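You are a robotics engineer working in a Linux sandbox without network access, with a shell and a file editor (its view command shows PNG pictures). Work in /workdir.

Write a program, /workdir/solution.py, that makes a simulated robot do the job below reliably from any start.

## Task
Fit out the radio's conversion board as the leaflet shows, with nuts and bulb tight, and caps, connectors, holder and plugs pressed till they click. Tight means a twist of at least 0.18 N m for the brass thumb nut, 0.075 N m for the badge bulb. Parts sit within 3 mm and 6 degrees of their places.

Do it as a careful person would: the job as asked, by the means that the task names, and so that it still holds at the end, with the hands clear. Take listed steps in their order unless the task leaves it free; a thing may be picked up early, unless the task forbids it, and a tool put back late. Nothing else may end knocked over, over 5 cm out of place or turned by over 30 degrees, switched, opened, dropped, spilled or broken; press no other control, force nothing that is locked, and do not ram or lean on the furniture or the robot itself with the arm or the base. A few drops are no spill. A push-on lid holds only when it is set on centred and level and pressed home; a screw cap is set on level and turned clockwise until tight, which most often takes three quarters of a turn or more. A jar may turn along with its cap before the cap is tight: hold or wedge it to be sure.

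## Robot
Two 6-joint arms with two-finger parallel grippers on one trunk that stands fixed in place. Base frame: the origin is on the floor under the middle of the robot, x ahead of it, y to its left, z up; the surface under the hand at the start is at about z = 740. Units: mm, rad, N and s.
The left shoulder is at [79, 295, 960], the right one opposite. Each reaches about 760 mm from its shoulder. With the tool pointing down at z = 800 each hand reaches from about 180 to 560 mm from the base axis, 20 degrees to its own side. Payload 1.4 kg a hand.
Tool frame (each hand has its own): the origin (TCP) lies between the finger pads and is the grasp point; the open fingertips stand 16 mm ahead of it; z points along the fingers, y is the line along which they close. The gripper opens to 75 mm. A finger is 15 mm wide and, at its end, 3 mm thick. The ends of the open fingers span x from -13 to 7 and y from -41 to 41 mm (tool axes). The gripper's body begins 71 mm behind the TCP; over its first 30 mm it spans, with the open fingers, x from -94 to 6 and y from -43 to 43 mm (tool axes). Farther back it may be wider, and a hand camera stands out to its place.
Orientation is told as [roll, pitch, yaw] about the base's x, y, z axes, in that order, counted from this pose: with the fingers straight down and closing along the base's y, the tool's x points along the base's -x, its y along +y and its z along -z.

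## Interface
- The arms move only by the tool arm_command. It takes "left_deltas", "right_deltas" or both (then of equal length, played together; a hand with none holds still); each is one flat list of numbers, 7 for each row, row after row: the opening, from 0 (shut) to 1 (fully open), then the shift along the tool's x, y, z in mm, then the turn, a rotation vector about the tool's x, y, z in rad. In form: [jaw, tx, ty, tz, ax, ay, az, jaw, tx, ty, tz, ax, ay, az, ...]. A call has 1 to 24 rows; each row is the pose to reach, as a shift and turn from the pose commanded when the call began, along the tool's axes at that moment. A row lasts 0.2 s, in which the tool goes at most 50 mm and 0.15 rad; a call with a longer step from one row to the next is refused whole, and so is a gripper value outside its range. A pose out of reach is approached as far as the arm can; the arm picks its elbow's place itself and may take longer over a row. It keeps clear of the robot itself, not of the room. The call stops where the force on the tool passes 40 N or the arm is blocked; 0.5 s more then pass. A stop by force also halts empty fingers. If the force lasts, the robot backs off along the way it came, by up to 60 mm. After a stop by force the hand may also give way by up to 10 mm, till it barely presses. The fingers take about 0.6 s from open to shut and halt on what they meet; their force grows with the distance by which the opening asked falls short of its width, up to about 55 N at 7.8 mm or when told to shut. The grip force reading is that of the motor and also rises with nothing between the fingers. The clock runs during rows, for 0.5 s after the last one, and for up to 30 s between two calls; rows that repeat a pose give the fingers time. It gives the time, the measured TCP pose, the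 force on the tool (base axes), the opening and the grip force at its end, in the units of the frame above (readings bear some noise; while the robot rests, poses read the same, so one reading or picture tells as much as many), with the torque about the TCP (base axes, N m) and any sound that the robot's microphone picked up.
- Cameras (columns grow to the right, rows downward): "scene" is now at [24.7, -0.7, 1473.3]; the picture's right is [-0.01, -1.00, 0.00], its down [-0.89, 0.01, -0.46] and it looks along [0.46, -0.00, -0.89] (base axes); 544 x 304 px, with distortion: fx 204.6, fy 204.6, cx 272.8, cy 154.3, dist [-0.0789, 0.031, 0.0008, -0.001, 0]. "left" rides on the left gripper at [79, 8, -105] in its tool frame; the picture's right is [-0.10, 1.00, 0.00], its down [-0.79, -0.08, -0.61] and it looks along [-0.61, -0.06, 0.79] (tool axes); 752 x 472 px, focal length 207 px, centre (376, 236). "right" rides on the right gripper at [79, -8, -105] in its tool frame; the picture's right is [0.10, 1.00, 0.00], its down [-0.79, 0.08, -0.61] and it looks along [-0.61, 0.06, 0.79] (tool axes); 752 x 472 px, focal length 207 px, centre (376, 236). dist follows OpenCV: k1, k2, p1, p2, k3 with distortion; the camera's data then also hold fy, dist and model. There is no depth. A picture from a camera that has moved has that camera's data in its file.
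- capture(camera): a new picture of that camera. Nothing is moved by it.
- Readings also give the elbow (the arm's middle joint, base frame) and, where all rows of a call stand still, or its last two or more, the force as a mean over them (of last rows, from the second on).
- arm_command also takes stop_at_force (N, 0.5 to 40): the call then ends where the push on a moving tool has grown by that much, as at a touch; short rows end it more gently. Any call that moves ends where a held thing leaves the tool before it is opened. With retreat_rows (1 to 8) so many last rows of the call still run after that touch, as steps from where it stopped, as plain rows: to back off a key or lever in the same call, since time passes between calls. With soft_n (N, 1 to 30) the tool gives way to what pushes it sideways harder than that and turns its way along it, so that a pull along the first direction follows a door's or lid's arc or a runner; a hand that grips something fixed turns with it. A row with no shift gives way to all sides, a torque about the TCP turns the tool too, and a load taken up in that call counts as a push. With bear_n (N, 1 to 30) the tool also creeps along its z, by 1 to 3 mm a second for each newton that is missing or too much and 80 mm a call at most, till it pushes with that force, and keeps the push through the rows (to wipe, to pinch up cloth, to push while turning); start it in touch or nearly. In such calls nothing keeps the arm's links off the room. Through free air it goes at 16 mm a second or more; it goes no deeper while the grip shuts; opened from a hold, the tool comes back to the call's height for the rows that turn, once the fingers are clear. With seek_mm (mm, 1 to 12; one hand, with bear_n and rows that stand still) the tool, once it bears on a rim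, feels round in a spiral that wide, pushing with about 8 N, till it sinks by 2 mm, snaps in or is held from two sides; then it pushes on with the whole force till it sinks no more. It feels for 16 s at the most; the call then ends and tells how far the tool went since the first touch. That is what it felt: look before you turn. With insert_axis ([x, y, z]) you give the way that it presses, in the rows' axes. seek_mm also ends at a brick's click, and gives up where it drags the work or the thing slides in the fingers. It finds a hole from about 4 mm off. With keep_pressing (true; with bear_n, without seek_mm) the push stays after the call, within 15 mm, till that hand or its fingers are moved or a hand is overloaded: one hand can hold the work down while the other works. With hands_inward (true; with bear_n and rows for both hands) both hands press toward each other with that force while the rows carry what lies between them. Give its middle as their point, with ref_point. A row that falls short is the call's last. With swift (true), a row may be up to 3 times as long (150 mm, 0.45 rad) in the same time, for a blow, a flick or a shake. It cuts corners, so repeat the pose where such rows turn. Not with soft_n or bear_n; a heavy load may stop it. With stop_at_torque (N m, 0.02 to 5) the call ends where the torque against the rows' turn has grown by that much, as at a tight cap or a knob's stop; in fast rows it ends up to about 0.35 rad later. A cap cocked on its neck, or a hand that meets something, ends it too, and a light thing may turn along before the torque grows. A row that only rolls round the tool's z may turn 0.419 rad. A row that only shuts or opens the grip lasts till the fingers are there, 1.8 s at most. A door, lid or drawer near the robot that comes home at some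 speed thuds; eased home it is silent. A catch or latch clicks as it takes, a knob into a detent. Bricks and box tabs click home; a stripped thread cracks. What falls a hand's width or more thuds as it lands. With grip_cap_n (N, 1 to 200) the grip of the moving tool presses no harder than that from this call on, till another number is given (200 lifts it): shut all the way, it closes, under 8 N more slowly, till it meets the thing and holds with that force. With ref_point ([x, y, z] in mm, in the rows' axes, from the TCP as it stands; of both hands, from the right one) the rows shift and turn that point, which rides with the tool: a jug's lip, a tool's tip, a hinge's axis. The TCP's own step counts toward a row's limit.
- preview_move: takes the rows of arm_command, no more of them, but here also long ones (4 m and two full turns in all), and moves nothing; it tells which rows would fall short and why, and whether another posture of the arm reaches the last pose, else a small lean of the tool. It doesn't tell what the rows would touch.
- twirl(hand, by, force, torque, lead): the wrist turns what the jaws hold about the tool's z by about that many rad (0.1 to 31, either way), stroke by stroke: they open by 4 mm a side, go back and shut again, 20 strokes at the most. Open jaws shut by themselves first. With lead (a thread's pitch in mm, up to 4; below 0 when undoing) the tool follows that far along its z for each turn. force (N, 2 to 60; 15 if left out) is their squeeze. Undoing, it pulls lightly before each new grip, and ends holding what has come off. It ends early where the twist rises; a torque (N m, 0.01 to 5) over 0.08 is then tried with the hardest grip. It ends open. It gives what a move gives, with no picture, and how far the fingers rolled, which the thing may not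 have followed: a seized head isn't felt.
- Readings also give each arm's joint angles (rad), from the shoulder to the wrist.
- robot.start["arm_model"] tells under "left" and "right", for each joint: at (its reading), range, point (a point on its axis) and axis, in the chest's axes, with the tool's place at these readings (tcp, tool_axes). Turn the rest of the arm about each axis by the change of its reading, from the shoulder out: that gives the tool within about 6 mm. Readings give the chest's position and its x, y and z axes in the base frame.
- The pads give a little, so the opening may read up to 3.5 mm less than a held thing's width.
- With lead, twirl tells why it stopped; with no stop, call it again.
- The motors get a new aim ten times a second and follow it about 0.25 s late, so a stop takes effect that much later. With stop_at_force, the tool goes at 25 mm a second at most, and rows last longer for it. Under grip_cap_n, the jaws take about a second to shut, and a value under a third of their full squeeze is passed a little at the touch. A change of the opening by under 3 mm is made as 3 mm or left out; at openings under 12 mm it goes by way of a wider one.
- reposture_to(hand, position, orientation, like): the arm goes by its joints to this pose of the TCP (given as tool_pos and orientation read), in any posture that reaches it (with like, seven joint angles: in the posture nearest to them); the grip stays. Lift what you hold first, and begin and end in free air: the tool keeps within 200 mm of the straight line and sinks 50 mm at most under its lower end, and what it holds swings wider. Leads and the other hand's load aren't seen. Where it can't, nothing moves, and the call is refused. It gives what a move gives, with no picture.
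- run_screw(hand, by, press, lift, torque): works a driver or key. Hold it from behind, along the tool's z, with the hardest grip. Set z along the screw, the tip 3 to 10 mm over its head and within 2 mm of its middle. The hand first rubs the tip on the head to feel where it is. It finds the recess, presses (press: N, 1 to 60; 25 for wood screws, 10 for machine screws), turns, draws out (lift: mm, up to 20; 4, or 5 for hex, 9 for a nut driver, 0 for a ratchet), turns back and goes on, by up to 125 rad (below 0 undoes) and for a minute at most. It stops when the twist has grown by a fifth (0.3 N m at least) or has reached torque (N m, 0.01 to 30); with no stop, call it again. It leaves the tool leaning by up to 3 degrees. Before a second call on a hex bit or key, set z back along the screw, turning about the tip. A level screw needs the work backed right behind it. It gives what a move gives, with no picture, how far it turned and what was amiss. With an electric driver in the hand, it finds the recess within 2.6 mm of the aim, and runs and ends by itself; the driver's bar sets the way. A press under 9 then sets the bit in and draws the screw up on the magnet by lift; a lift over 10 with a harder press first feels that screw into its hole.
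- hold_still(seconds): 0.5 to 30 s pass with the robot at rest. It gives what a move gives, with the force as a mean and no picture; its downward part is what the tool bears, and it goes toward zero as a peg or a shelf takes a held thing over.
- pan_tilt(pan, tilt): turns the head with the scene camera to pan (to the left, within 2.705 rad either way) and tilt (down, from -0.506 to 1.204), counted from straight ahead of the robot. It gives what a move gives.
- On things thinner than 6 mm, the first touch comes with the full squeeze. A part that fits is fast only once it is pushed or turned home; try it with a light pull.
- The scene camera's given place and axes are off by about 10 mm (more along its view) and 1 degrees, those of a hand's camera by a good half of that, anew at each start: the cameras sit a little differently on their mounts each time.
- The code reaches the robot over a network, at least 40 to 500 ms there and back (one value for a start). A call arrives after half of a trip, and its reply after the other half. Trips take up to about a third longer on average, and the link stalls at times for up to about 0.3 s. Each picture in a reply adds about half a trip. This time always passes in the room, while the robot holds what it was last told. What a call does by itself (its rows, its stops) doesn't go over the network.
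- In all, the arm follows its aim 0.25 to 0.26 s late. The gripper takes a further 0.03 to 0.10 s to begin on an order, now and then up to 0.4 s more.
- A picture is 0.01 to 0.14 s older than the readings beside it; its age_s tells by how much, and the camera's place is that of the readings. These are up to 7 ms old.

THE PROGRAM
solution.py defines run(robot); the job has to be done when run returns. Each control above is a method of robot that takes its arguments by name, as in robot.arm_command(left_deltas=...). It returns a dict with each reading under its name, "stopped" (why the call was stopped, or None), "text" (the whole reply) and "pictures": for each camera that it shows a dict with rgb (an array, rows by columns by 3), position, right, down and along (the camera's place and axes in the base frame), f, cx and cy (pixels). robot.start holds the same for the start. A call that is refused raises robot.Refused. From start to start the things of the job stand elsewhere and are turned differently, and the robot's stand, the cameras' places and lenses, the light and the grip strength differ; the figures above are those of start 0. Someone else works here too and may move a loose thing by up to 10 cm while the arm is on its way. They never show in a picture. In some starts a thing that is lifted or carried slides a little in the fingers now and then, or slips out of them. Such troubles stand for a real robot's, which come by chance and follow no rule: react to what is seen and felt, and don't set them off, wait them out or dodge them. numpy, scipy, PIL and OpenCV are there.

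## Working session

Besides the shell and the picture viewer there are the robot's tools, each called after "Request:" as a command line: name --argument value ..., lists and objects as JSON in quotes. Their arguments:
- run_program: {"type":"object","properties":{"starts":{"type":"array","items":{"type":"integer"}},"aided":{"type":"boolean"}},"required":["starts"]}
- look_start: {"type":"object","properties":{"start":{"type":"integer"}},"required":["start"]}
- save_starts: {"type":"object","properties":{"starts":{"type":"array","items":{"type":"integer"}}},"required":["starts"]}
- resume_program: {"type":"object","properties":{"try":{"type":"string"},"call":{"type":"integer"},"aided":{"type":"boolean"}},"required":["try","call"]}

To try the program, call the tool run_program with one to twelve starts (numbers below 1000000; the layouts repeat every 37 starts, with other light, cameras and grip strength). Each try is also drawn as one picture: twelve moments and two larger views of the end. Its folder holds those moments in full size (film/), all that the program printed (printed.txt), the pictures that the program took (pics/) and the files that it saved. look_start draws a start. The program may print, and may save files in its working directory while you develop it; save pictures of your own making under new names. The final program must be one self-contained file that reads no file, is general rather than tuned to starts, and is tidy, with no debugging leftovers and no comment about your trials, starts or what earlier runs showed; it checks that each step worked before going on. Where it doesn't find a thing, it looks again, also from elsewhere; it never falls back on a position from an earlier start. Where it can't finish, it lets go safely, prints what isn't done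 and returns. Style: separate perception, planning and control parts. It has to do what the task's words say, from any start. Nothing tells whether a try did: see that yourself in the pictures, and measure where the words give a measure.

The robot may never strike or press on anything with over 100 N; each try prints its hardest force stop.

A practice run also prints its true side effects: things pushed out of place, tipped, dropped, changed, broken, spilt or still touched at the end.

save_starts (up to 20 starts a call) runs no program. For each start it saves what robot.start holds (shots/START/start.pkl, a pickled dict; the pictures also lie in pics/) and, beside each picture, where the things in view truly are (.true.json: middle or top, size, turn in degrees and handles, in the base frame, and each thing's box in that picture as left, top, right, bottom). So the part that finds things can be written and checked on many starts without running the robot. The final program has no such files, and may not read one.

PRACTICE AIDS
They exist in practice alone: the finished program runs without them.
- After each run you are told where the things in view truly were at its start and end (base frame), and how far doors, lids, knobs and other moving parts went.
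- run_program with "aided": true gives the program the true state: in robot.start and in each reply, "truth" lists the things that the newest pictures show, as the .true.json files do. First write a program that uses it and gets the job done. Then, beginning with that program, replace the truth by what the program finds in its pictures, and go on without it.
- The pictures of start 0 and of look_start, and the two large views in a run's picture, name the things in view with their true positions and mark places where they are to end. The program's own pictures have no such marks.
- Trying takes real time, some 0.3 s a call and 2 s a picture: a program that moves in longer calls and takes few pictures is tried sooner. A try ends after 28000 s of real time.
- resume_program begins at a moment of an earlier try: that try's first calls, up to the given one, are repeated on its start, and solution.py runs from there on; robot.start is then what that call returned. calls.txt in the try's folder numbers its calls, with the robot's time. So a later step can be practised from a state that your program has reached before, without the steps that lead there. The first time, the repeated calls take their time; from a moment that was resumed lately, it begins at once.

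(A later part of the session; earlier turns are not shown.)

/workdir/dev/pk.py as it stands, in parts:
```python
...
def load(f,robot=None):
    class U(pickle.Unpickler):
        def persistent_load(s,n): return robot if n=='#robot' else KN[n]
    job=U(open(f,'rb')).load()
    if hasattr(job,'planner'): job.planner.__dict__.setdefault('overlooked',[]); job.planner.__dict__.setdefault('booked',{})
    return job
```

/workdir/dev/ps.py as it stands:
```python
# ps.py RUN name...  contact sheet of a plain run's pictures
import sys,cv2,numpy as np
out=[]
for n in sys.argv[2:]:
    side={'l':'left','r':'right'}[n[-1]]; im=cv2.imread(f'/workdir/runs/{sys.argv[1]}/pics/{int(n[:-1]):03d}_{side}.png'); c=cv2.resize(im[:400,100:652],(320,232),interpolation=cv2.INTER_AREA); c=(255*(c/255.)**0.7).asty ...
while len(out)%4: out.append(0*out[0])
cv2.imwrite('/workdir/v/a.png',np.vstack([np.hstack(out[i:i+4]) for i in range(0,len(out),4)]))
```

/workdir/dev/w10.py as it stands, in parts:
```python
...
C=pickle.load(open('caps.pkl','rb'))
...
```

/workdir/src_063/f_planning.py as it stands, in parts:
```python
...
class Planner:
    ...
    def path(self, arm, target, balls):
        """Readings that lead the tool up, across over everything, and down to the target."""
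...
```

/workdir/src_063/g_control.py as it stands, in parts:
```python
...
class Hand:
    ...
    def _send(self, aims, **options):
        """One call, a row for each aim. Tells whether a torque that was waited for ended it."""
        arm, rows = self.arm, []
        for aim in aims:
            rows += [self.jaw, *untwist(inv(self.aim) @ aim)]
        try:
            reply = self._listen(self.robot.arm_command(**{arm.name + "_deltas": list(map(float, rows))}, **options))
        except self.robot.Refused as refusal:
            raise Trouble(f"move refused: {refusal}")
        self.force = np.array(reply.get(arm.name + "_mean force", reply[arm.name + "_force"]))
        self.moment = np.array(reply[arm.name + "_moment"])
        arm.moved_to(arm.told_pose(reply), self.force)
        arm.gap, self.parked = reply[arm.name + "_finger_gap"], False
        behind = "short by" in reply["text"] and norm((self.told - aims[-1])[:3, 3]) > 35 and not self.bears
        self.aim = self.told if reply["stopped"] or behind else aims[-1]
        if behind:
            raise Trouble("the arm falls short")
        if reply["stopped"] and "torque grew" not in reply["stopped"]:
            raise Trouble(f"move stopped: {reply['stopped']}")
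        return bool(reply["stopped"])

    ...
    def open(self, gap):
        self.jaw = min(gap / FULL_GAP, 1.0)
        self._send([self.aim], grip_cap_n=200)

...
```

View /workdir/runs/064_start299/film.png

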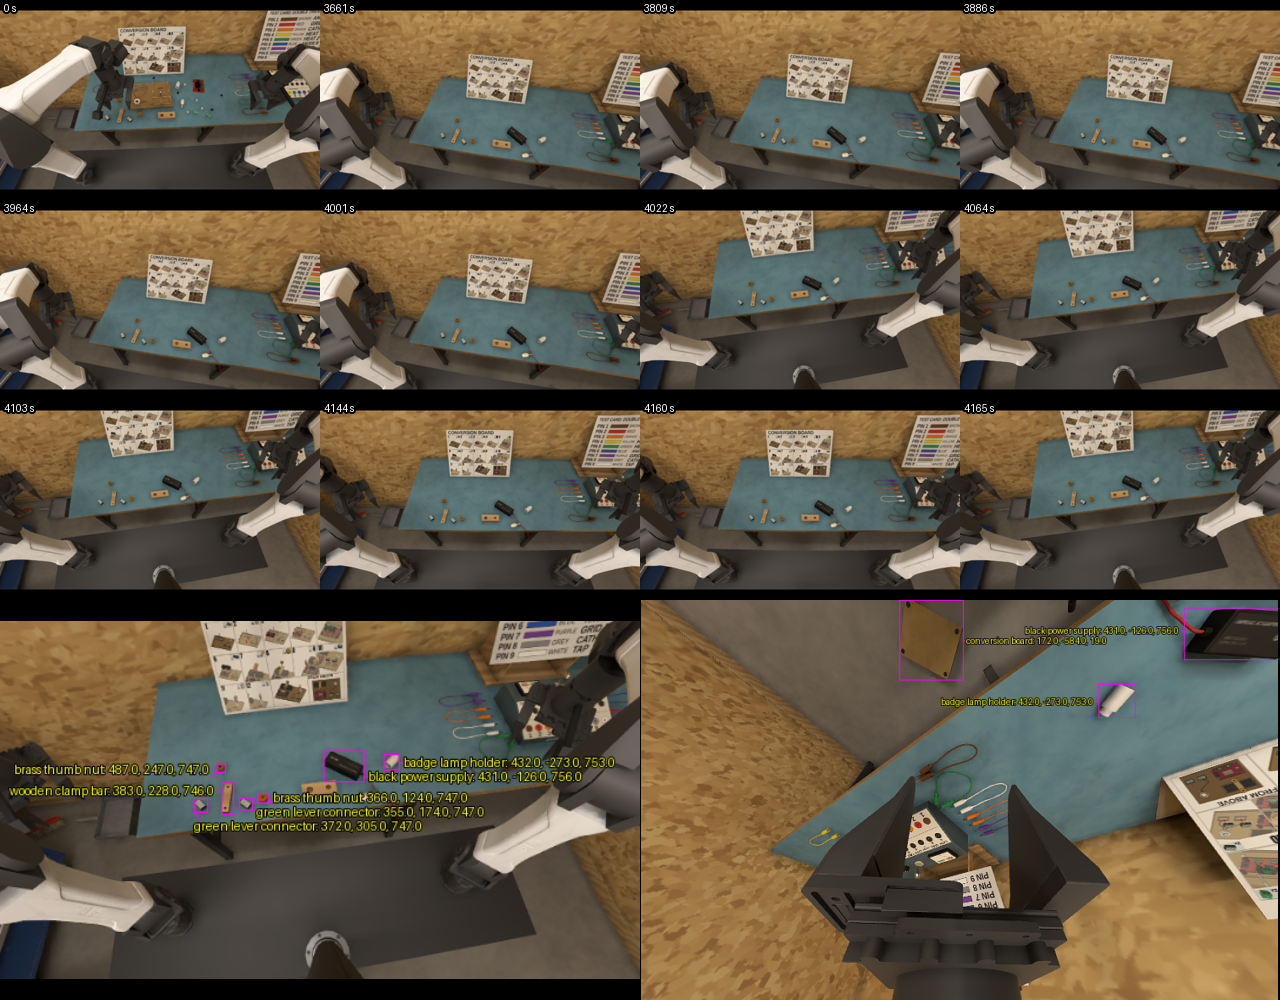

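```bash
cd /workdir; cmp solution.py runs/064_start296/solution.py && cp solution.py solution_064.py; printf "import sys; sys.path.insert(0,'/workdir/dev')\nfrom harness import *\ndef run(robot): print(robot.start['clock'])\n" > solution.py
```

```text
(no output)
```

Request:
resume_program --try "064_start299" --call 2

```text
start 299: the program ran to its end; ended at 5 s after 0 calls; force stops 0; side effects: none; picture: runs/065_start299/film.png
truly, at the start (base frame, mm): conversion board middle [518.0, 48.0, 778.0], turned 92.0 degrees; red amplifier module middle [583.0, -270.0, 751.0], turned -9.0 degrees; white spacer middle [384.0, -166.0, 747.0], turned -32.0 degrees; white spacer middle [463.0, -233.0, 747.0], turned 148.0 degrees; white spacer middle [406.0, -256.0, 747.0], turned -85.0 degrees; black power supply middle [628.0, 289.0, 756.0], turned -77.0 degrees; wooden clamp bar middle [383.0, 228.0, 746.0], turned 83.0 degrees; black post cap middle [661.0, 28.0, 746.0], turned 121.0 degrees; black post cap middle [498.0, -405.0, 746.0], turned -150.0 degrees; black post cap middle [529.0, -125.0, 746.0], turned -36.0 degrees; black post cap middle [397.0, -316.0, 746.0], turned -102.0 degrees; green terminal block middle [380.0, -214.0, 746.0], turned 154.0 degrees; green terminal block middle [358.0, -286.0, 746.0], turned -57.0 degrees; brass thumb nut middle [487.0, 247.0, 747.0], turned -102.0 degrees; brass thumb nut middle [383.0, 114.0, 747.0], turned 71.0 degrees; green lever connector middle [372.0, 305.0, 747.0], turned -141.0 degrees
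truly, at the end (base frame, mm): conversion board middle [518.0, 48.0, 778.0], turned 92.0 degrees; red amplifier module middle [583.0, -270.0, 751.0], turned -9.0 degrees; white spacer middle [384.0, -166.0, 747.0], turned -32.0 degrees; white spacer middle [463.0, -233.0, 747.0], turned 148.0 degrees; white spacer middle [589.0, -177.0, 747.0], turned -143.0 degrees; white spacer middle [406.0, -256.0, 747.0], turned -85.0 degrees; black power supply middle [628.0, 289.0, 756.0], turned -77.0 degrees; wooden clamp bar middle [383.0, 228.0, 746.0], turned 83.0 degrees; black post cap middle [661.0, 28.0, 746.0], turned 121.0 degrees; black post cap middle [498.0, -405.0, 746.0], turned -150.0 degrees; black post cap middle [529.0, -125.0, 746.0], turned -36.0 degrees; black post cap middle [397.0, -316.0, 746.0], turned -102.0 degrees; green terminal block middle [380.0, -214.0, 746.0], turned 154.0 degrees; green terminal block middle [358.0, -286.0, 746.0], turned -57.0 degrees; brass thumb nut middle [487.0, 247.0, 747.0], turned -102.0 degrees; brass thumb nut middle [383.0, 114.0, 747.0], turned 71.0 degrees
4.7
```

```bash
cd /workdir; cp solution_064.py solution.py; grep -n pan_tilt runs/064_start299/calls.txt | head -6; ls runs/064_start299/pics | grep scene.png | sort -n | head -5
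```

```text
3:3 6.0 s pan_tilt
638:638 1114.9 s pan_tilt
647:647 1135.0 s pan_tilt
656:656 1157.5 s pan_tilt
682:682 1206.8 s pan_tilt
691:691 1225.8 s pan_tilt
000_scene.png
005_scene.png
694_scene.png
703_scene.png
712_scene.png
```

```bash
cd /workdir/runs/064_start299; python - <<'E'
import json,glob,os,numpy as np
fs=sorted(glob.glob('pics/*.json'),key=lambda f:int(os.path.basename(f).split('_')[0]))
for f in fs:
    n=int(os.path.basename(f).split('_')[0])
    if 600<=n<=696:
        j=json.load(open(f)); print(os.path.basename(f)[:5],np.round(j['position']).astype(int),end=' | ')
print(j.keys())
E
sed -n 590,640p calls.txt | tr '\n' ';' | sed 's/arm_command/a/g; s/capture/C/g'
```

```text
600_l [467 136 848] | 603_l [467 142 871] | 605_l [464 -22 980] | 607_l [314   1 864] | 611_r [ 476 -154  868] | 614_r [ 477 -155  834] | 624_l [418 174 960] | 625_l [418 174 960] | 628_r [ 365 -119  925] | 631_l [395 114 916] | 636_r [459 -26 972] | 638_r [455 -12 941] | 641_r [454 -12 913] | 645_r [453 -13 931] | 648_r [452 -15 981] | 650_r [456 -15 927] | 652_r [456 -15 918] | 656_r [455 -16 909] | 659_r [458 -28 939] | 661_r [454 -22 976] | 663_r [453 -16 938] | 666_r [453 -16 907] | 670_r [453 -18 919] | 673_r [ 467 -274  928] | 678_r [ 446 -218  934] | 685_l [369 160 953] | 688_r [ 438 -103 1016] | 691_l [ 435  198 1014] | 694_s [  32    0 1480] | 696_r [ 428 -233  918] | dict_keys(['position', 'right', 'down', 'along', 'f', 'cx', 'cy', 'age_s'])
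590 1018.8 s a;591 1019.1 s C;592 1023.0 s a;593 1025.2 s a;594 1025.5 s C;595 1027.6 s a;596 1027.9 s C;597 1029.6 s a;598 1029.9 s C;599 1031.8 s a;600 1033.4 s a;601 1035.0 s a;602 1035.3 s C;603 1037.7 s a;604 1039.3 s a;605 1039.6 s C;606 1041.7 s a;607 1042.0 s C;608 1048.4 s a;609 1048.7 s C;610 1050.4 s a;611 1051.8 s a;612 1052.2 s C;613 1054.0 s a;614 1055.5 s a;615 1056.9 s a;616 1057.2 s C;617 1061.5 s a;618 1065.8 s a;619 1066.1 s C;620 1068.1 s a;621 1070.1 s a;622 1072.8 s a;623 1073.2 s C;624 1075.4 s a;625 1076.9 s a;626 1078.7 s a;627 1082.0 s a;628 1085.0 s a;629 1089.2 s a;630 1089.5 s C;631 1094.6 s a;632 1098.8 s a;633 1099.1 s C;634 1104.3 s a;635 1108.3 s a;636 1108.6 s C;637 1113.6 s a;638 1114.9 s pan_tilt;639 1115.2 s C;640 1118.4 s a;
```

```bash
cd /workdir/dev; python ps.py 064_start299 600l 605l 607l 611r 625l 628r 631l 636r 641r 648r 656r 659r 661r 666r 670r 673r 678r 685l 688r 691l
```

```text
(no output)
```

View /workdir/v/a.png

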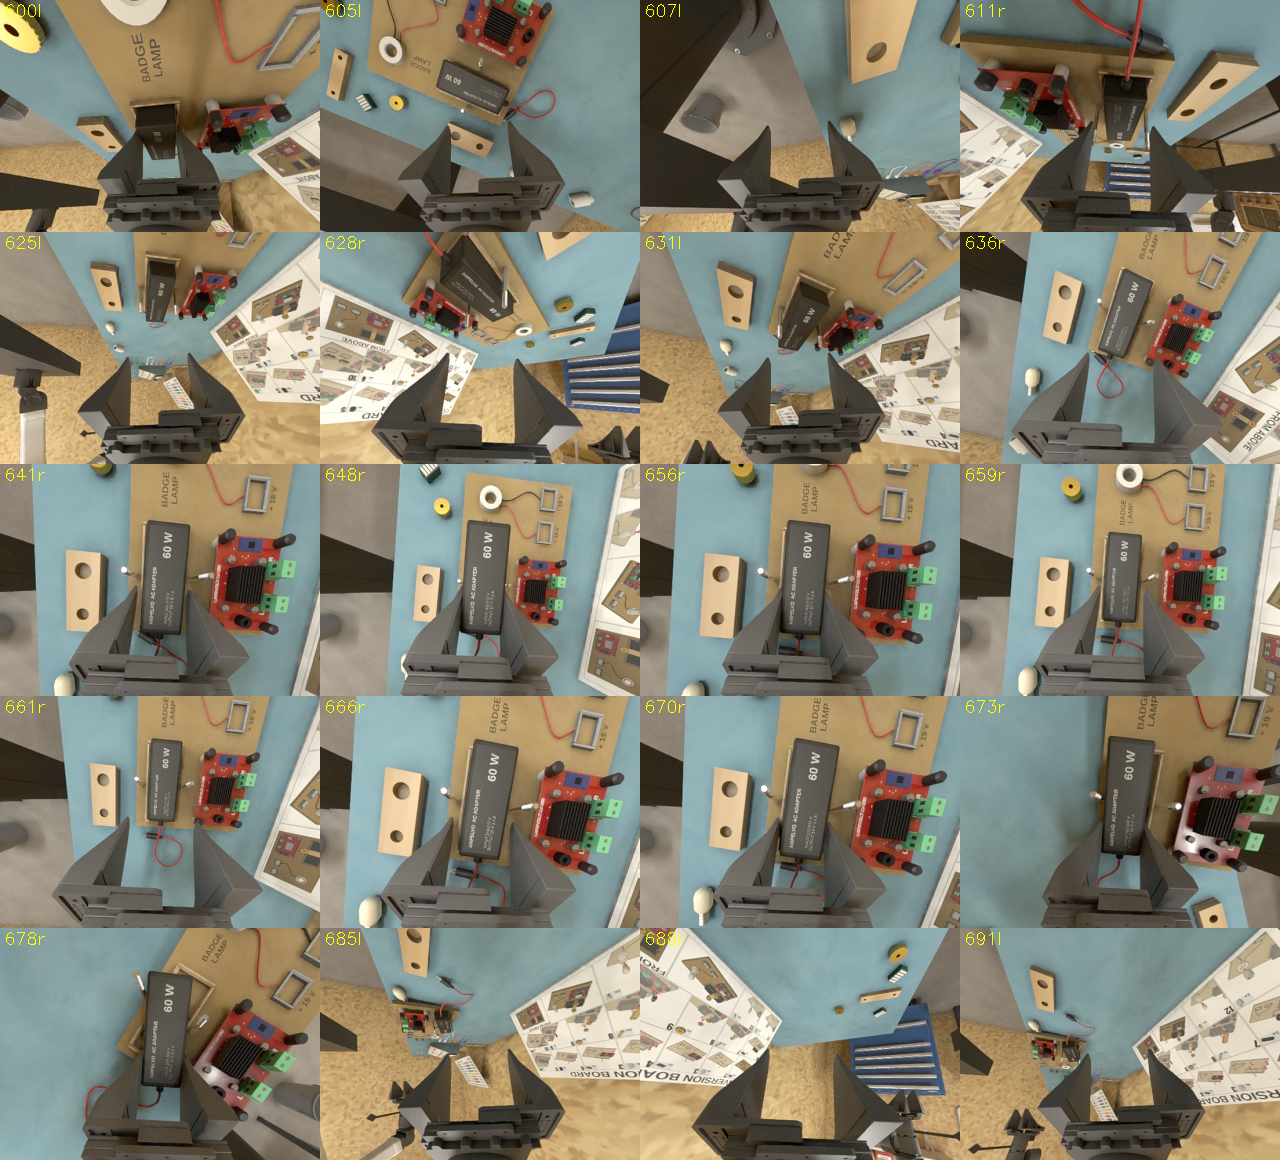

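```bash
cd /workdir/dev; python pc.py 064_start299 641r,376,250,300 645r,376,250,300 663r,376,250,300 666r,376,250,300 670r,376,250,300 673r,376,250,300; grep -n "^SUPPLY" -B3 -A9 ../src/b_models.py; grep -n "TRAY_AT\|^BOARD_TOP\|STUD_TOP" ../src/b_models.py; python - <<'E'
import json,numpy as np
for n in (636,638,641,645,648,656,659,661,663,666,670,673,678):
    j=json.load(open(f'/workdir/runs/064_start299/pics/{n}_right.json')); C=np.array([j['right'],j['down'],j['along']]).T
    Ct=np.array([[0.10,1,0],[-0.79,0.08,-0.61],[-0.61,0.06,0.79]]).T; R=C@np.linalg.inv(Ct); print(n,(j['position']-R@[79,-8,-105]).round(),R[:,2].round(2),R[:,1].round(2))
E
```

```text
301-    (GREEN,), count=2, rests=(ON_BACK, UPRIGHT, ON_SIDE, UPSIDE_DOWN), turns=2,
302-    grips=(Grip("x", 17, (0, 0, 15), 9), Grip("y", 13, (0, 0, 15), 9)),
303-    squeeze=55, entry=7, stop=6, capture=1.5, clicks=True, self_righting=10 * DEG, tilt_cost=0.8)
304:SUPPLY = Kind("power supply", [
305-    Prism(slab((0, 0), (110, 42.3), 1.5, 30.5) + slab((0, 0), (107, 39.3), 0, 32), BLACK),
306-    block((-60, 0), (10, 7.5), 13, 20.5, BLACK),
307-    *[block(xy, size, 32, 32.1, PRINT, sharp=False) for xy, size in (((32, -1), (24, 7.5)), ((-18, 10), (57, 4)))]],
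308-    (BLACK,), rests=(UPRIGHT, ON_BACK),
309-    grips=tuple(Grip("y", 43, (x, 0, 21), 3, abs(x) / 200) for x in (0, -17, 17, -28, 28)),
310-    squeeze=55, entry=5.6, approach=58, lean=20 * DEG, cord_free=((90, 66),))
311-LABEL = block((0, 0), (98, 30), 30.5, 32, PRINT)    # the printed area of the supply
312-BAR = Kind("clamp bar", [
313-    block((0, 0), (22, 90), 0, 12, WOOD),
259:BOARD_TOP, POST_TOP, STUD_TOP, PCB = 15.0, 41.0, 75.0, 1.6
260:AMP_AT, TRAY_AT, SEAT_AT = np.array([-62.65, -44.9]), np.array([-58.5, 52.5]), (86, 50.5)
261:CLIPS_AT, STUDS_AT = [(44, -52), (100, -52)], [TRAY_AT + (0, y) for y in (34, -34)]
270:    *[rod(xy, 2.7, BOARD_TOP, STUD_TOP, STEEL, sharp=False) for xy in STUDS_AT],
271:    *fence(TRAY_AT, (112.8, 44.7), 4.1, BOARD_TOP, 22, (165, 120, 72), 2, shade=0.5),
347:    block(AMP_AT, (110, 76), BOARD_TOP, 52, RED), block(TRAY_AT, (110, 43), BOARD_TOP, 47, BLACK),
348:    block(TRAY_AT, (26, 94), 47, STUD_TOP, WOOD)])
636 [481. -64. 849.] [-0.07  0.3  -0.95] [0.95 0.3  0.02]
638 [468. -31. 811.] [ 0.03  0.47 -0.88] [0.99 0.02 0.04]
641 [466. -30. 783.] [ 0.02  0.48 -0.88] [0.99 0.02 0.03]
645 [465. -33. 801.] [ 0.01  0.47 -0.89] [0.99 0.02 0.02]
648 [464. -27. 850.] [-0.    0.52 -0.85] [0.99 0.05 0.03]
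656 [467. -24. 778.] [-0.    0.54 -0.84] [0.99 0.04 0.03]
659 [469. -33. 808.] [ 0.    0.56 -0.83] [0.99 0.04 0.03]
661 [468. -60. 850.] [ 0.02  0.34 -0.94] [0.99 0.03 0.03]
663 [468. -35. 809.] [-0.02  0.47 -0.88] [0.99 0.11 0.03]
666 [467. -34. 778.] [-0.03  0.48 -0.88] [0.99 0.12 0.03]
670 [466. -39. 790.] [-0.03  0.45 -0.89] [0.99 0.11 0.02]
673 [ 465. -259.  798.] [-0.2  -0.48 -0.86] [-0.92  0.38 -0.  ]
678 [ 440. -217.  803.] [ 0.24 -0.53 -0.82] [-0.92 -0.38 -0.02]
```

View /workdir/v/a.png

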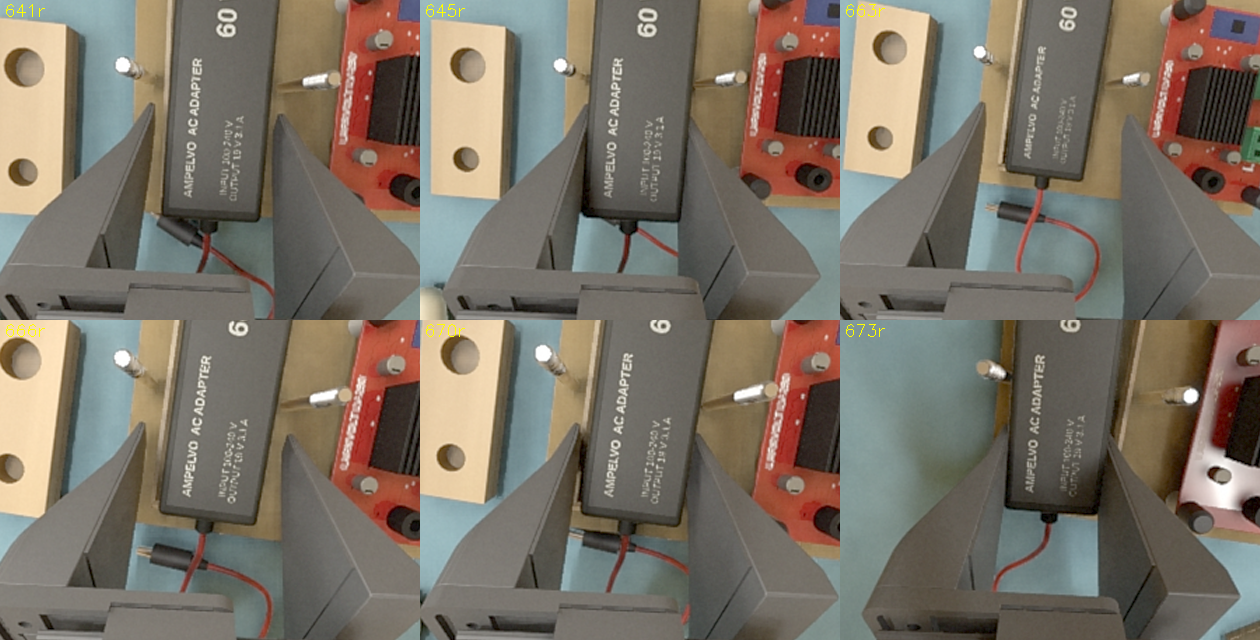

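```bash
cd /workdir; sed -n '/def measure/,/def track_propped/p' src/e_scene.py | head -120; grep -h -A12 "LEG power supply" runs/060_start2{60,62,72,86,87,88}/log.txt | grep -c . ; grep -h -B1 -A25 "LEG power supply" runs/0{58,60}_*/log.txt | grep "close<pick" | sed 's/.*gap //' | awk '{printf "%s ",$1}'
```

```text
    def measure(self, view, thing, slack=np.zeros(6), axes=np.eye(3), reach=16):
        """Fits a thing that may have moved by `slack` to the picture. Gives the fit and a
        function that adopts it, or None where too little of the thing shows."""
        if not self.in_view(view, thing):
            return None, None
        middle, noise, both = thing.middle, picture_noise(view, thing), np.kron(np.eye(2), axes)
        A = adjoint(pose(p=-middle)) @ (thing.jacobian() - view.arm.jacobian(camera=True))
        spread = self.belief.spread(A) + noise + both @ np.diag(np.square(slack)) @ both.T
        family = [thing] + [t for t in self.things if t.rides_on(thing)]
        others = self.bodies_around(view, family + [view.arm] * (thing.kind is OPEN_FINGERS))
        doubt = search_reach(view, middle, thing.kind.radius, spread)
        move = rough_move(view, thing.pose, spread) if thing is self.board and doubt > 1.5 * reach else np.zeros(6)
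        reach = min(doubt, reach)
        fit = fit_model(view, [t.body for t in family], others, middle, spread, reach, move, 0.8)
        if fit and fit.share < 0.72 and reach < 10 and thing.kind in (BOARD, AMP) and not thing.held:
            wide = fit_model(view, [t.body for t in family], others, middle, 9 * spread, 10, move, 0.8)
            fit = wide if wide and wide.share > fit.share + 0.03 else fit

        def adopt():
            thing.loosen(slack, axes)
            self.belief.update(A, fit.H, fit.g, noise)
            view.camera = view.arm.pose @ view.arm.mount
            return True

        return (fit, adopt) if fit and fit.count >= min(0.5 * thing.kind.radius + 6, 100) else (None, None)

    def track(self, view, thing, slack=0.0, share=0.5, surprise=50, level=True, **search):
        """True if the thing is about where it was believed, False if not, None if unseen."""
        slacks = np.repeat([slack, min(slack / thing.kind.radius, 15 * DEG)], 3)
        fit, adopt = self.measure(view, thing, slacks * ((1, 1, 0, 0, 0, 1) if level else 1), **search)
        return fit and bool(fit.share > share and fit.surprise < surprise) and adopt()

    def track_propped(self, view, thing):
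125
43.0 42.6 42.7 42.7 42.6 42.6 42.6 42.8 42.8 42.9 42.6 43.5 42.6 42.5 42.5 43.0 42.7 42.8 42.8 42.8 42.6 42.6 42.6 42.7 42.7 43.5 42.6 42.7 43.2 42.6 42.6 42.7 42.7 42.7 43.1 42.8 42.7 42.7 42.7 42.7 42.5 44.5 42.5 42.8 42.8 
```

```bash
cd /workdir; grep -H "clear_cord\|fit 11" runs/0{52,58,60}_*/sum.txt | sed 's/runs.//; s/.sum.txt//; s/power supply//' | grep "\[" | cut -c1-260; sed -n 258,281p src/b_models.py
```

```text
052_start261:fit 11  510 H [523: move stopped: stopped in row 5 (left hand): the held thing left the to] s H l ^
052_start264:fit 11  522 CORD H l H l ~ ^ m m m m m m [615: the power supply does not go in] l ~ ^ m ~ m ~ m m ~ m m [674: the power supply does not go in] l l ^ m m m m m m [753: the power supply does not go in] l ^ m ~ m ~ m m m m [816: the power supply does
052_start264:clear_cord 11  955 H [970: the plug is not held right] H ~ l
052_start292:fit 11  564 l s [586: the plug is not where it was] l s H l [628: the power supply does not lie as it seemed] l s H l [678: the power supply does not lie as it seemed] l s H l [729: the power supply does not lie as it seemed] l s H l [779: the pow
058_start275:fit 11  445 CORD H l H l ^ m m m m m m [535: the power supply does not go in] l s H l ^ m m m m m m [632: the power supply does not go in] s [648: the power supply is not where it was] s H l ^
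058_start280:fit 11  548 ^ m m m m m m [608: the power supply does not go in] l s H l ^
060_start286:clear_cord 11  578 s H [594: the plug is not held right]
060_start287:fit 11  446 CORD H l CORD H l ~ ^ [507: the power supply is not in its place] s H l ^ ~
060_start295:fit 11  533 CORD H l CORD H l [577: the power supply is not held right] l CORD H l CORD H l ^ ~

BOARD_TOP, POST_TOP, STUD_TOP, PCB = 15.0, 41.0, 75.0, 1.6
AMP_AT, TRAY_AT, SEAT_AT = np.array([-62.65, -44.9]), np.array([-58.5, 52.5]), (86, 50.5)
CLIPS_AT, STUDS_AT = [(44, -52), (100, -52)], [TRAY_AT + (0, y) for y in (34, -34)]
AMP_HOLES = [(x, y) for y in (32, -32) for x in (-49, 49)]
SOCKETS_AT, JACK_AT = [(-18, -27), (18, -27)], (-42, 0)
CORD_ROOT, CORD_LENGTH = np.array([-65.0, 0.0, 17.0]), 230.0    # from the power supply to the plug

OPEN_FINGERS = Kind("open fingers", finger(1, FULL_GAP) + finger(-1, FULL_GAP))
BOARD = Kind("board", [
    block((0, 0), (260, 190), 3, BOARD_TOP, MDF),
    *[rod(AMP_AT + xy, 1.8, BOARD_TOP, POST_TOP, WHITE) for xy in AMP_HOLES],
    *[rod(xy, 2.7, BOARD_TOP, STUD_TOP, STEEL, sharp=False) for xy in STUDS_AT],
    *fence(TRAY_AT, (112.8, 44.7), 4.1, BOARD_TOP, 22, (165, 120, 72), 2, shade=0.5),
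    *[s for xy in CLIPS_AT for s in fence(xy, (30.9, 20.8), 3, BOARD_TOP, 20.2, (135, 128, 122), 1.2, shade=0.6)],
    rod(SEAT_AT, 18, BOARD_TOP, 27, WHITE), hole(SEAT_AT, 9.1, 27, (100, 85, 65))])
LEAFLET = Kind("leaflet", [
    Prism([(x, y, z) for x, z in outline for y in (-212, 212)], colour, sharp=sharp, shade=0.1)
    for outline, colour, sharp in ((((0, 0), (0, 4), (75, 124), (76, 122)), WHITE, True),
                                   (((75, 124), (76, 122), (170, 276), (171, 274)), WHITE, False),
                                   (((2, 0), (171, 272), (175, 0)), MDF, False))])
STAND = Kind("stand", [
    block((0, 0), (40, 100), 0, 17, WOOD),
    hole((0, 27), 9.75, 17, (120, 90, 55)), hole((0, -27), 7.5, 17, (120, 90, 55))], (WOOD,))
```

```bash
cd /workdir && ls && diff -r src src_063 && cmp solution.py solution_064.py && wc -l src/*.py
```

```text
build.sh
dev
pics
rect.py
runs
shots
solution.py
solution_064.py
src
src_030
src_032
src_033
src_034a
src_035
src_036
src_038
src_039
src_040
src_041
src_048
src_052
src_058
src_060
src_063
start0
topdown.py
v
   135 src/a_geometry.py
   357 src/b_models.py
   211 src/c_belief.py
   384 src/d_vision.py
   376 src/e_scene.py
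   641 src/f_planning.py
   139 src/g_control.py
   419 src/h_skills.py
   334 src/i_job.py
  2996 total
```

```bash
cd /workdir && cat src/h_skills.py
```

```text
# ======================================================================================
# Control: handling parts
# ======================================================================================

class Fitter:
    """Looks, picks, lays, sets in, presses and screws with either hand."""
    PECKS = 6

    def __init__(self, robot):
        self.robot, self.scene = robot, Scene(robot.start)
        self.planner = Planner(self.scene)
        self.hands = {arm: Hand(robot, self.scene, arm) for arm in self.scene.arms.values()}
        self.finger_views = dict.fromkeys(self.hands, 0)

    # ---- travelling and looking

    def park(self, hand):
        if not hand.parked:
            hand.jaw = 1.0
            hand.follow(self.planner.path(hand.arm, hand.parking, hand.balls))
            hand.parked = True

    def travel(self, hand, target):
        for other in self.hands.values():
            if other is not hand:
                self.park(other)
        if hand.held and hand.held.kind is SUPPLY:
            way = self.planner.lead_in(hand.arm, target, hand.balls, hand.held, hand.leg.trailing)
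            if way:
                hand.follow(way, 0.5)
                hand.leg.trailing = True
        try:
            hand.follow(self.planner.path(hand.arm, target, hand.balls))
        except Trouble as trouble:
            trouble.tool = target
            raise

    def come_over(self, hand, target):
        """Goes to target(), a pose on the board, after a look from above the board's fittings."""
        for _ in range(3):
            meant = target()
            self.travel(hand, self.planner.raised(hand.arm, meant, hand.balls, TABLE + STUD_TOP + 10))
            view = hand.look()
            seen = self.scene.track_board(view)
            if hand.held:
                self.scene.track_held(view, hand.held)
            if seen is False:
                raise Trouble("the board is not where it was")
            if norm(target()[:3, 3] - meant[:3, 3]) < 8:
                return hand.glide(target(), 0.4)
        raise Trouble("the board does not keep still")

    def observe(self, point, distance, arm=None, sight=-UP):
        self.regain_board()
        return self._look_at(point, distance, arm, sight)

    def _look_at(self, point, distance, arm, sight):
        arm, tool = self.planner.viewpoint(point, distance, arm, sight)
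        hand = self.hands[arm]
        hand.jaw = 1.0
        self.travel(hand, tool)
        view = hand.look()
        if self.finger_views[arm] < 4:
            self.finger_views[arm] += bool(self.scene.track_fingers(view))
        return view

    def views_of(self, thing):
        """Pictures of a thing: first from where a hand is, then from two sides."""
        hand = min(self.hands.values(), key=lambda h: norm(h.arm.pose[:3, 3] - thing.middle))
        yield hand.look()
        for side in (1, -1):
            yield self.observe(thing.middle, 110 + 1.5 * thing.kind.radius, sight=slant(thing.kind, side))

    def find_board(self):
        for hand in self.hands.values():
            if self.scene.board.known:
                self.park(hand)
            else:
                hand.follow([hand.arm.reach(hand.parking)[0]])
                hand.parked = True
        for pan, tilt in ((0, 1.0), (0.15, 0.85), (-0.15, 1.15)):
            self.robot.pan_tilt(pan=pan, tilt=tilt)
            if self.scene.overview(self.robot.capture(camera="scene")["pictures"]["scene"]):
                return
        raise Trouble("the board is not to be seen")

    def regain_board(self):
        """Where the board has been missed, looks for it from above, in the end with the head camera."""
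        for side in (1, -1):
            if self.scene.board_missed:
                sight = unit(np.array([0.35, 0.5 * side, -1]))
                self.scene.track_board(self._look_at(self.scene.board.middle, 290, None, sight))
        if self.scene.board_missed:
            self.find_board()

    def _outlooks(self, arm):
        return self.scene.board.pose[:3, 3] + np.array(
            [(-130, 100, 0), (-90, 280, 0), (80, 280, 0), (-60, 400, 0)]) * (1, arm.side, 1)

    def explore(self):
        """Looks over the board and the whole mat with both hands."""
        scene = self.scene
        for arm in self.hands:
            for attempt in range(5):
                sight = unit(np.array([0.35, 0.5 * arm.side * (-1) ** attempt, -1]))
                if scene.track_board(self._look_at(scene.board.middle, 270, arm, sight)) and attempt:
                    break
            for point in self._outlooks(arm):
                scene.survey(self.observe(point, 270, arm))

    def search(self, kind, near):
        """Looks from `near` outward till all things of the kind are found."""
        around = near * (1, 1, 0) + TABLE * UP + np.array([(0, 0, 0), (-70, 0, 0), (40, 70, 0), (40, -70, 0)])
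        corners = self.scene.board.pose[:3, 3] + np.array([(0, 0, 0), (230, 300, 0), (230, -300, 0)])
        farther = np.vstack([*map(self._outlooks, self.hands), corners])
        for point in [*around, *sorted(farther, key=lambda p: norm(p - near))]:
            with suppress(Trouble):
                self.scene.survey(self.observe(point, 180 if norm(point - near) < 100 else 250))
            self.review(self.scene.surplus())
            if self.scene.loose(kind) and kind not in self.scene.missing():
                return
        self.review(t for t in self.scene.parts if t.loose and not self.scene.loose(kind))
        if not self.scene.loose(kind):
            raise Trouble(f"no {kind.name} is to be found")

    def review(self, things):
        """Takes a close look at things that may have been mistaken."""
        for thing in things:
            with suppress(Trouble):
                self.inspect(thing)

    def inspect(self, thing):
        """Takes a close look from above, to be sure which way round a part lies."""
        radius, grain = thing.kind.radius, thing.grain
        for distance in (85, 70):
            if thing.known and not thing.inspected:
                view, thing.grain = self.observe(thing.middle, distance + 1.6 * radius), np.inf
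                self.scene.survey(view, 1.2)
                thing.inspected, grain = thing.grain < 0.55 + radius / 120, min(thing.grain, grain)
        thing.grain = grain
        if not thing.known:
            raise Trouble(f"the {thing.kind.name} is not where it was")

    def find_label(self, supply):
        """Settles which way round the supply lies, by a look at the face that is best seen."""
        def roll_over():
            supply.put(twist(np.r_[0, 0, 0, np.pi * supply.pose[:3, 0]], supply.middle) @ supply.pose,
                       at_rest(SUPPLY, supply.pose, 2, 2 * DEG))

        if supply.pose[:3, 2] @ (shoulder(1) - supply.middle) < 0:
            roll_over()
        view = self.observe(supply.middle, 150, sight=-unit(supply.pose[:3, 2] + 0.8 * UP))
        if not self.scene.track(view, supply, 2):
            supply.forget()
            self.scene.survey(view)
            raise Trouble("the power supply does not lie as it seemed")
        if not self.scene.label_shows(view, supply):
            roll_over()

    def cord_by(self, thing):
        """Looks from above whether the cord is in the way of taking a part."""
        view = self.observe(thing.middle, 140 + thing.kind.radius)
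        self.scene.survey(view)
        if not thing.known:
            raise Trouble(f"the {thing.kind.name} is not where it was")
        return self.scene.cord_by(view, thing)

    # ---- taking and leaving

    def drag(self, thing, arm, first, last):
        """Moves a part along the mat with the shut fingers."""
        hand, believed = self.hands[arm], thing.middle
        self.travel(hand, shifted(first, 45 * UP))
        hand.close(20)
        for height in (24, 12):
            view = hand.look()
            self.scene.track_around(view, thing)
            self.scene.track(view, thing, 1)
            hand.glide(shifted(first, thing.middle - believed + height * UP), 0.3)
        hand.glide(shifted(first, thing.middle - believed), 0.12)
        hand.trace(line(hand.arm.pose, shifted(last, thing.middle - believed)), 0.12, push=2)
        hand.rise(40)
        thing.forget()
        self.scene.survey(hand.look())
        if not thing.known:
            self.scene.survey(self.observe(apply(last, (0, 0, FINGER[0, 0])), 120))

    def pick(self, thing, leg):
        scene, hand, kind = self.scene, self.hands[leg.arm], thing.kind

        def grasp():
            return aligned(kind, squared(thing), leg.start) @ leg.grasp

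        hand.jaw = min(leg.gap / FULL_GAP, 1.0)
        self.travel(hand, shifted(grasp(), 30 * UP))
        view = hand.look()
        scene.track_around(view, thing)
        if not (scene.track(view, thing, 0.5, 0.6, 12) is not False or scene.track(view, thing, 3)
                or scene.track_propped(view, thing)):
            thing.known = False
            scene.survey(view)
            raise Trouble(f"the {kind.name} is not where it was")
        if not self.planner.can_take(hand.arm, grasp(), leg.gap, thing):
            raise Trouble(f"the {kind.name} cannot be taken as planned")
        hand.glide(shifted(grasp(), 16 * UP))
        hand.glide(shifted(grasp(), 0.5 * UP), 0.25)
        view = hand.look()
        scene.track_around(view, thing)
        scene.track(view, thing, 0.2)
        hand.settle(grasp(), tolerance=1.4)
        if hand.bears and hand.arm.pose[2, 3] > grasp()[2, 3] + 3.5:
            raise Trouble(f"the fingers do not get down round the {kind.name}")
        hand.close(kind.squeeze)
        leg.start = aligned(kind, squared(thing), leg.start)
        scene.mat |= scene.footprint(kind, thing.pose, 10)
        self._take_hold(hand, thing, leg)
        for plug in scene.loose(PLUG) if kind is SUPPLY else ():
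            leg.trailing = apply(inv(thing.pose), plug.middle)[0] < CORD_ROOT[0] - 25
            plug.forget()
        hand.rise(25)
        if not hand.grips(leg.width):
            raise Trouble(f"the {kind.name} is not held right")
        scene.track_held(hand.look(), thing)
        return hand

    @staticmethod
    def _take_hold(hand, thing, leg):
        """Follows how the closing fingers have turned and centred a part."""
        tool, pinched = hand.arm.pose, leg.width is None
        if pinched:
            turned = in_line(thing.kind, leg.start, leg.start @ leg.grasp, hand.arm.gap)
            thing.local = turned @ inv(leg.start) @ thing.pose
            leg.grasp, leg.width = inv(turned) @ leg.start @ leg.grasp, hand.arm.gap + 1
        thing.hand_to(hand.arm)
        hand.held, hand.leg = thing, leg
        thing.loosen([1.1, 3, 0.4, 5 * DEG, 1 * DEG, 5 * DEG], tool[:3, :3])
        thing.constrain(tool @ inv(leg.grasp), [99, 0.1, 99, 0.4 * DEG, 99, 0.4 * DEG], tool[:3, :3], hand.arm)
        if pinched:
            thing.loosen([3, 3, 2, 4 * DEG, 4 * DEG, 10 * DEG])

    @staticmethod
    def let_go(hand, host=None):
        """Opens and withdraws. A loose plug gets more room, as its cord turns it between the fingers."""
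        thing, hand.held = hand.held, None
        thing.hand_to(host)
        hand.open(hand.arm.gap + RELEASE_PLAY + (14 if thing.kind is PLUG and host is None else 1.5))
        hand.withdraw(thing.kind.retreat)

    def lay(self, hand, where=None):
        """Sets the held part down at a pose on the mat, and sees how it comes to rest."""
        scene, thing = self.scene, hand.held
        if where is None:
            where = self.planner.resting_place(thing, hand.leg)

        def tool(height):
            level = where @ hand.leg.grasp
            part = level @ thing.local
            M = shifted(level, apply(where, thing.kind.middle) - apply(part, thing.kind.middle))
            under = min(apply(M @ thing.local, thing.kind.corners)[:, 2].min(), lowest(M, gripper_balls(hand.arm.gap)))
            return shifted(M, (height + scene.floor_under(M[:3, 3]) - under) * UP)

        self.travel(hand, tool(20))
        view = hand.look()
        scene.track_board(view)
        if not hand.grips(hand.arm.gap):
            raise Trouble(f"the {thing.kind.name} has slipped")
        scene.track_held(view, thing)
        hand.glide(tool(4), 0.25)
        if hand.bears and thing.kind.radius > 40:
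            raise Trouble(f"something lies under the {thing.kind.name}")
        hand.glide(tool(0.3), 0.1)
        self.let_go(hand)
        rest = settled(thing.kind, thing.pose, scene.floor_under(thing.middle))
        thing.put(rest, at_rest(thing.kind, rest, 3, 6 * DEG))
        thing.inspected &= thing.kind is not PLUG
        scene.mat &= ~scene.footprint(thing.kind, thing.pose, 5)
        view = hand.look()
        if not scene.track(view, thing):
            thing.known = False
            scene.survey(view)

    def recover(self, trouble):
        """Gets both hands empty and clear, whatever went wrong."""
        busy = max(self.hands.values(), key=lambda hand: not hand.parked)
        self.planner.setbacks.append(busy.arm.pose if trouble.tool is None else trouble.tool)
        for hand in self.hands.values():
            if hand.held and hand.arm.gap > 4:
                hand.held.inspected = False
                with suppress(Trouble):
                    hand.rise(hand.held.kind.entry + 8, 0.2)
                    self.lay(hand)
            if hand.held:
                hand.held.forget()
                hand.held = None
            if not hand.parked:
                with suppress(Trouble):
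                    hand.open(max(hand.arm.gap + RELEASE_PLAY, 20))
                    hand.glide(self.planner.raised(hand.arm, hand.arm.pose, hand.balls, TABLE + 50), 0.3)
        with suppress(Trouble):
            self.regain_board()

    # ---- fitting

    def set_in(self, hand, place):
        """Lowers the held part into its place and lets go; tells whether it clicked. Where it
        lands on the rim, it is lifted and tried again where the opening most likely is."""
        thing, kind, free_way = hand.held, place.kind, place.kind.entry - place.kind.stop

        def goal():
            return aligned(kind, place.pose, hand.leg.end) @ hand.leg.lean

        def tool(height, aside=(0, 0)):
            return shifted(goal(), (*aside, height)) @ inv(thing.local)

        def offset():
            return thing.pose[:3, 3] - goal()[:3, 3]

        def entered():
            return free_way < 3 or offset()[2] < kind.entry - min(5, 0.4 * kind.entry)

        self.come_over(hand, lambda: tool(kind.entry + 12))
        self._sight(hand, place)
        search = RimSearch(kind.capture, thing.doubt(place.host, thing.pose[:3, 3])[:2, :2])
        for peck in range(self.PECKS):
            if not self.planner.can_take(hand.arm, tool(kind.stop), hand.leg.width, thing):
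                raise Trouble(f"the {kind.name} cannot be set in as it is held")
            hand.glide(tool(kind.entry + 3, search.aim), 0.15)
            self._sight(hand, place)
            hand.settle(tool(kind.entry + 3, search.aim), thing.local[:3, 3])
            clicks, tried = hand.clicks, offset()[:2]
            hand.glide(tool(kind.entry - min(free_way + 2.5, 8), search.aim), 0.12, 0)
            if not entered() and hand.force[2] < 5:
                hand.glide(tool(kind.entry - min(free_way + 2.5, 8) - 3.5, search.aim), 0.1, 0)
            if entered():
                if free_way > 7:
                    hand.glide(tool(kind.stop - 1.5, search.aim), 0.15, 0)
                if kind.clicks and hand.clicks == clicks:
                    hand.press(thing.local[:3, 3], offset()[2] + 4, 28 if peck < 2 else 33)
                if hand.clicks == clicks:
                    self._sight(hand, place)
                inside = min(kind.entry - 2, 5) if kind.clicks else kind.entry - min(0.62 * free_way - 0.6, 9)
                aside = max(kind.capture + 2.5, 0.7 * kind.clicks * kind.high[:2].min())
                if hand.clicks > clicks or offset()[2] < inside and norm(offset()[:2]) < aside:
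                    place.part = thing
                    self.let_go(hand, place.host)
                    return hand.clicks > clicks
            search.missed(tried)
            hand.glide(tool(kind.entry + 7, search.aim), 0.2, 0)
        raise Trouble(f"the {kind.name} does not go in")

    def _sight(self, hand, place):
        """Sees where the held part and its place are."""
        scene, view = self.scene, hand.look()
        seen = scene.track_board(view)
        for thing in scene.things:
            if thing.parent is scene.board and thing.kind is AMP:
                seen = scene.track(view, thing, 0.15, 0.45, 16) or scene.track(view, thing, 1) or seen
        if seen is False:
            raise Trouble("the board is not where it was")
        if not hand.grips(hand.leg.width):
            raise Trouble(f"the {place.kind.name} has slipped")
        scene.track_held(view, hand.held)

    def press_home(self, place, force):
        """Presses a part that stands in its place with the shut fingertips; True on a click."""
        thing = place.part
        arm, poke, point = self.planner.poke(thing, place.pose)
        hand = self.hands[arm]

        def tool(height):
            return shifted(place.pose @ poke, (thing.pose[2, 3] - place.pose[2, 3] + height) * UP)

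        self.travel(hand, tool(30))
        hand.close(20)
        self.come_over(hand, lambda: tool(12))
        self.scene.track(hand.look(), thing)
        hand.settle(tool(4), point)
        clicks = hand.clicks
        hand.glide(tool(-2), 0.1, 0)
        clicked = hand.clicks > clicks or hand.press(point, place.kind.stop + 5, force)
        hand.rise(25)
        return clicked

    def screw(self, place, turns):
        """Turns a part clockwise, stroke by stroke; True if it is tight within so many turns."""
        scene, thing, thread = self.scene, place.part, place.kind.thread
        arm, stroke, width = self.planner.stroke(thing, place.pose)
        hand, sweep = self.hands[arm], (len(stroke) - 1) * STROKE_STEP / (2 * np.pi)

        def tools(height=0.0):
            return shifted(place.pose @ stroke, (place.height + height) * UP)

        hand.jaw = (width + STROKE_PLAY) / FULL_GAP
        self.come_over(hand, lambda: tools(20)[0])
        goal, firmness, frictions = place.turns + turns, 0, []
        for n in count():
            if n % 4 == 0:
                scene.track_board(hand.look())
                hand.glide(tools(3 if n else 8)[0], 0.2)
                hand.settle(tools()[0], tolerance=1.4)
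            hand.close(thread.squeeze)
            if not hand.grips(width):
                raise Trouble(f"the {thing.kind.name} is not between the fingers")
            push = thread.push * (place.height < thread.pitch)
            stopped = hand.trace(tools(-0.7)[1:], 0.4 if firmness else 1.0, push=push, stop_at_torque=thread.limit)
            reached = int(norm(tools()[:, :3, :3] - arm.pose[:3, :3], axis=(1, 2)).argmin())
            place.turns += sweep * reached / (len(stroke) - 1)
            hard = stopped and reached <= 2 or n > 0 and hand.moment[2] - np.mean(frictions) > thread.tight
            firmness = firmness + 1 + hard if stopped or hard else 0
            if push:
                hand.trace(tools()[reached:reached + 1], 0.5)
            hand.open(width + STROKE_PLAY)
            if firmness >= 3 or place.turns >= goal and not firmness:
                hand.rise(25)
                return firmness >= 3
            hand.trace(tools()[reached::-1], 1.1)
            frictions.append(np.clip(-hand.moment[2], 0, 0.1))
```

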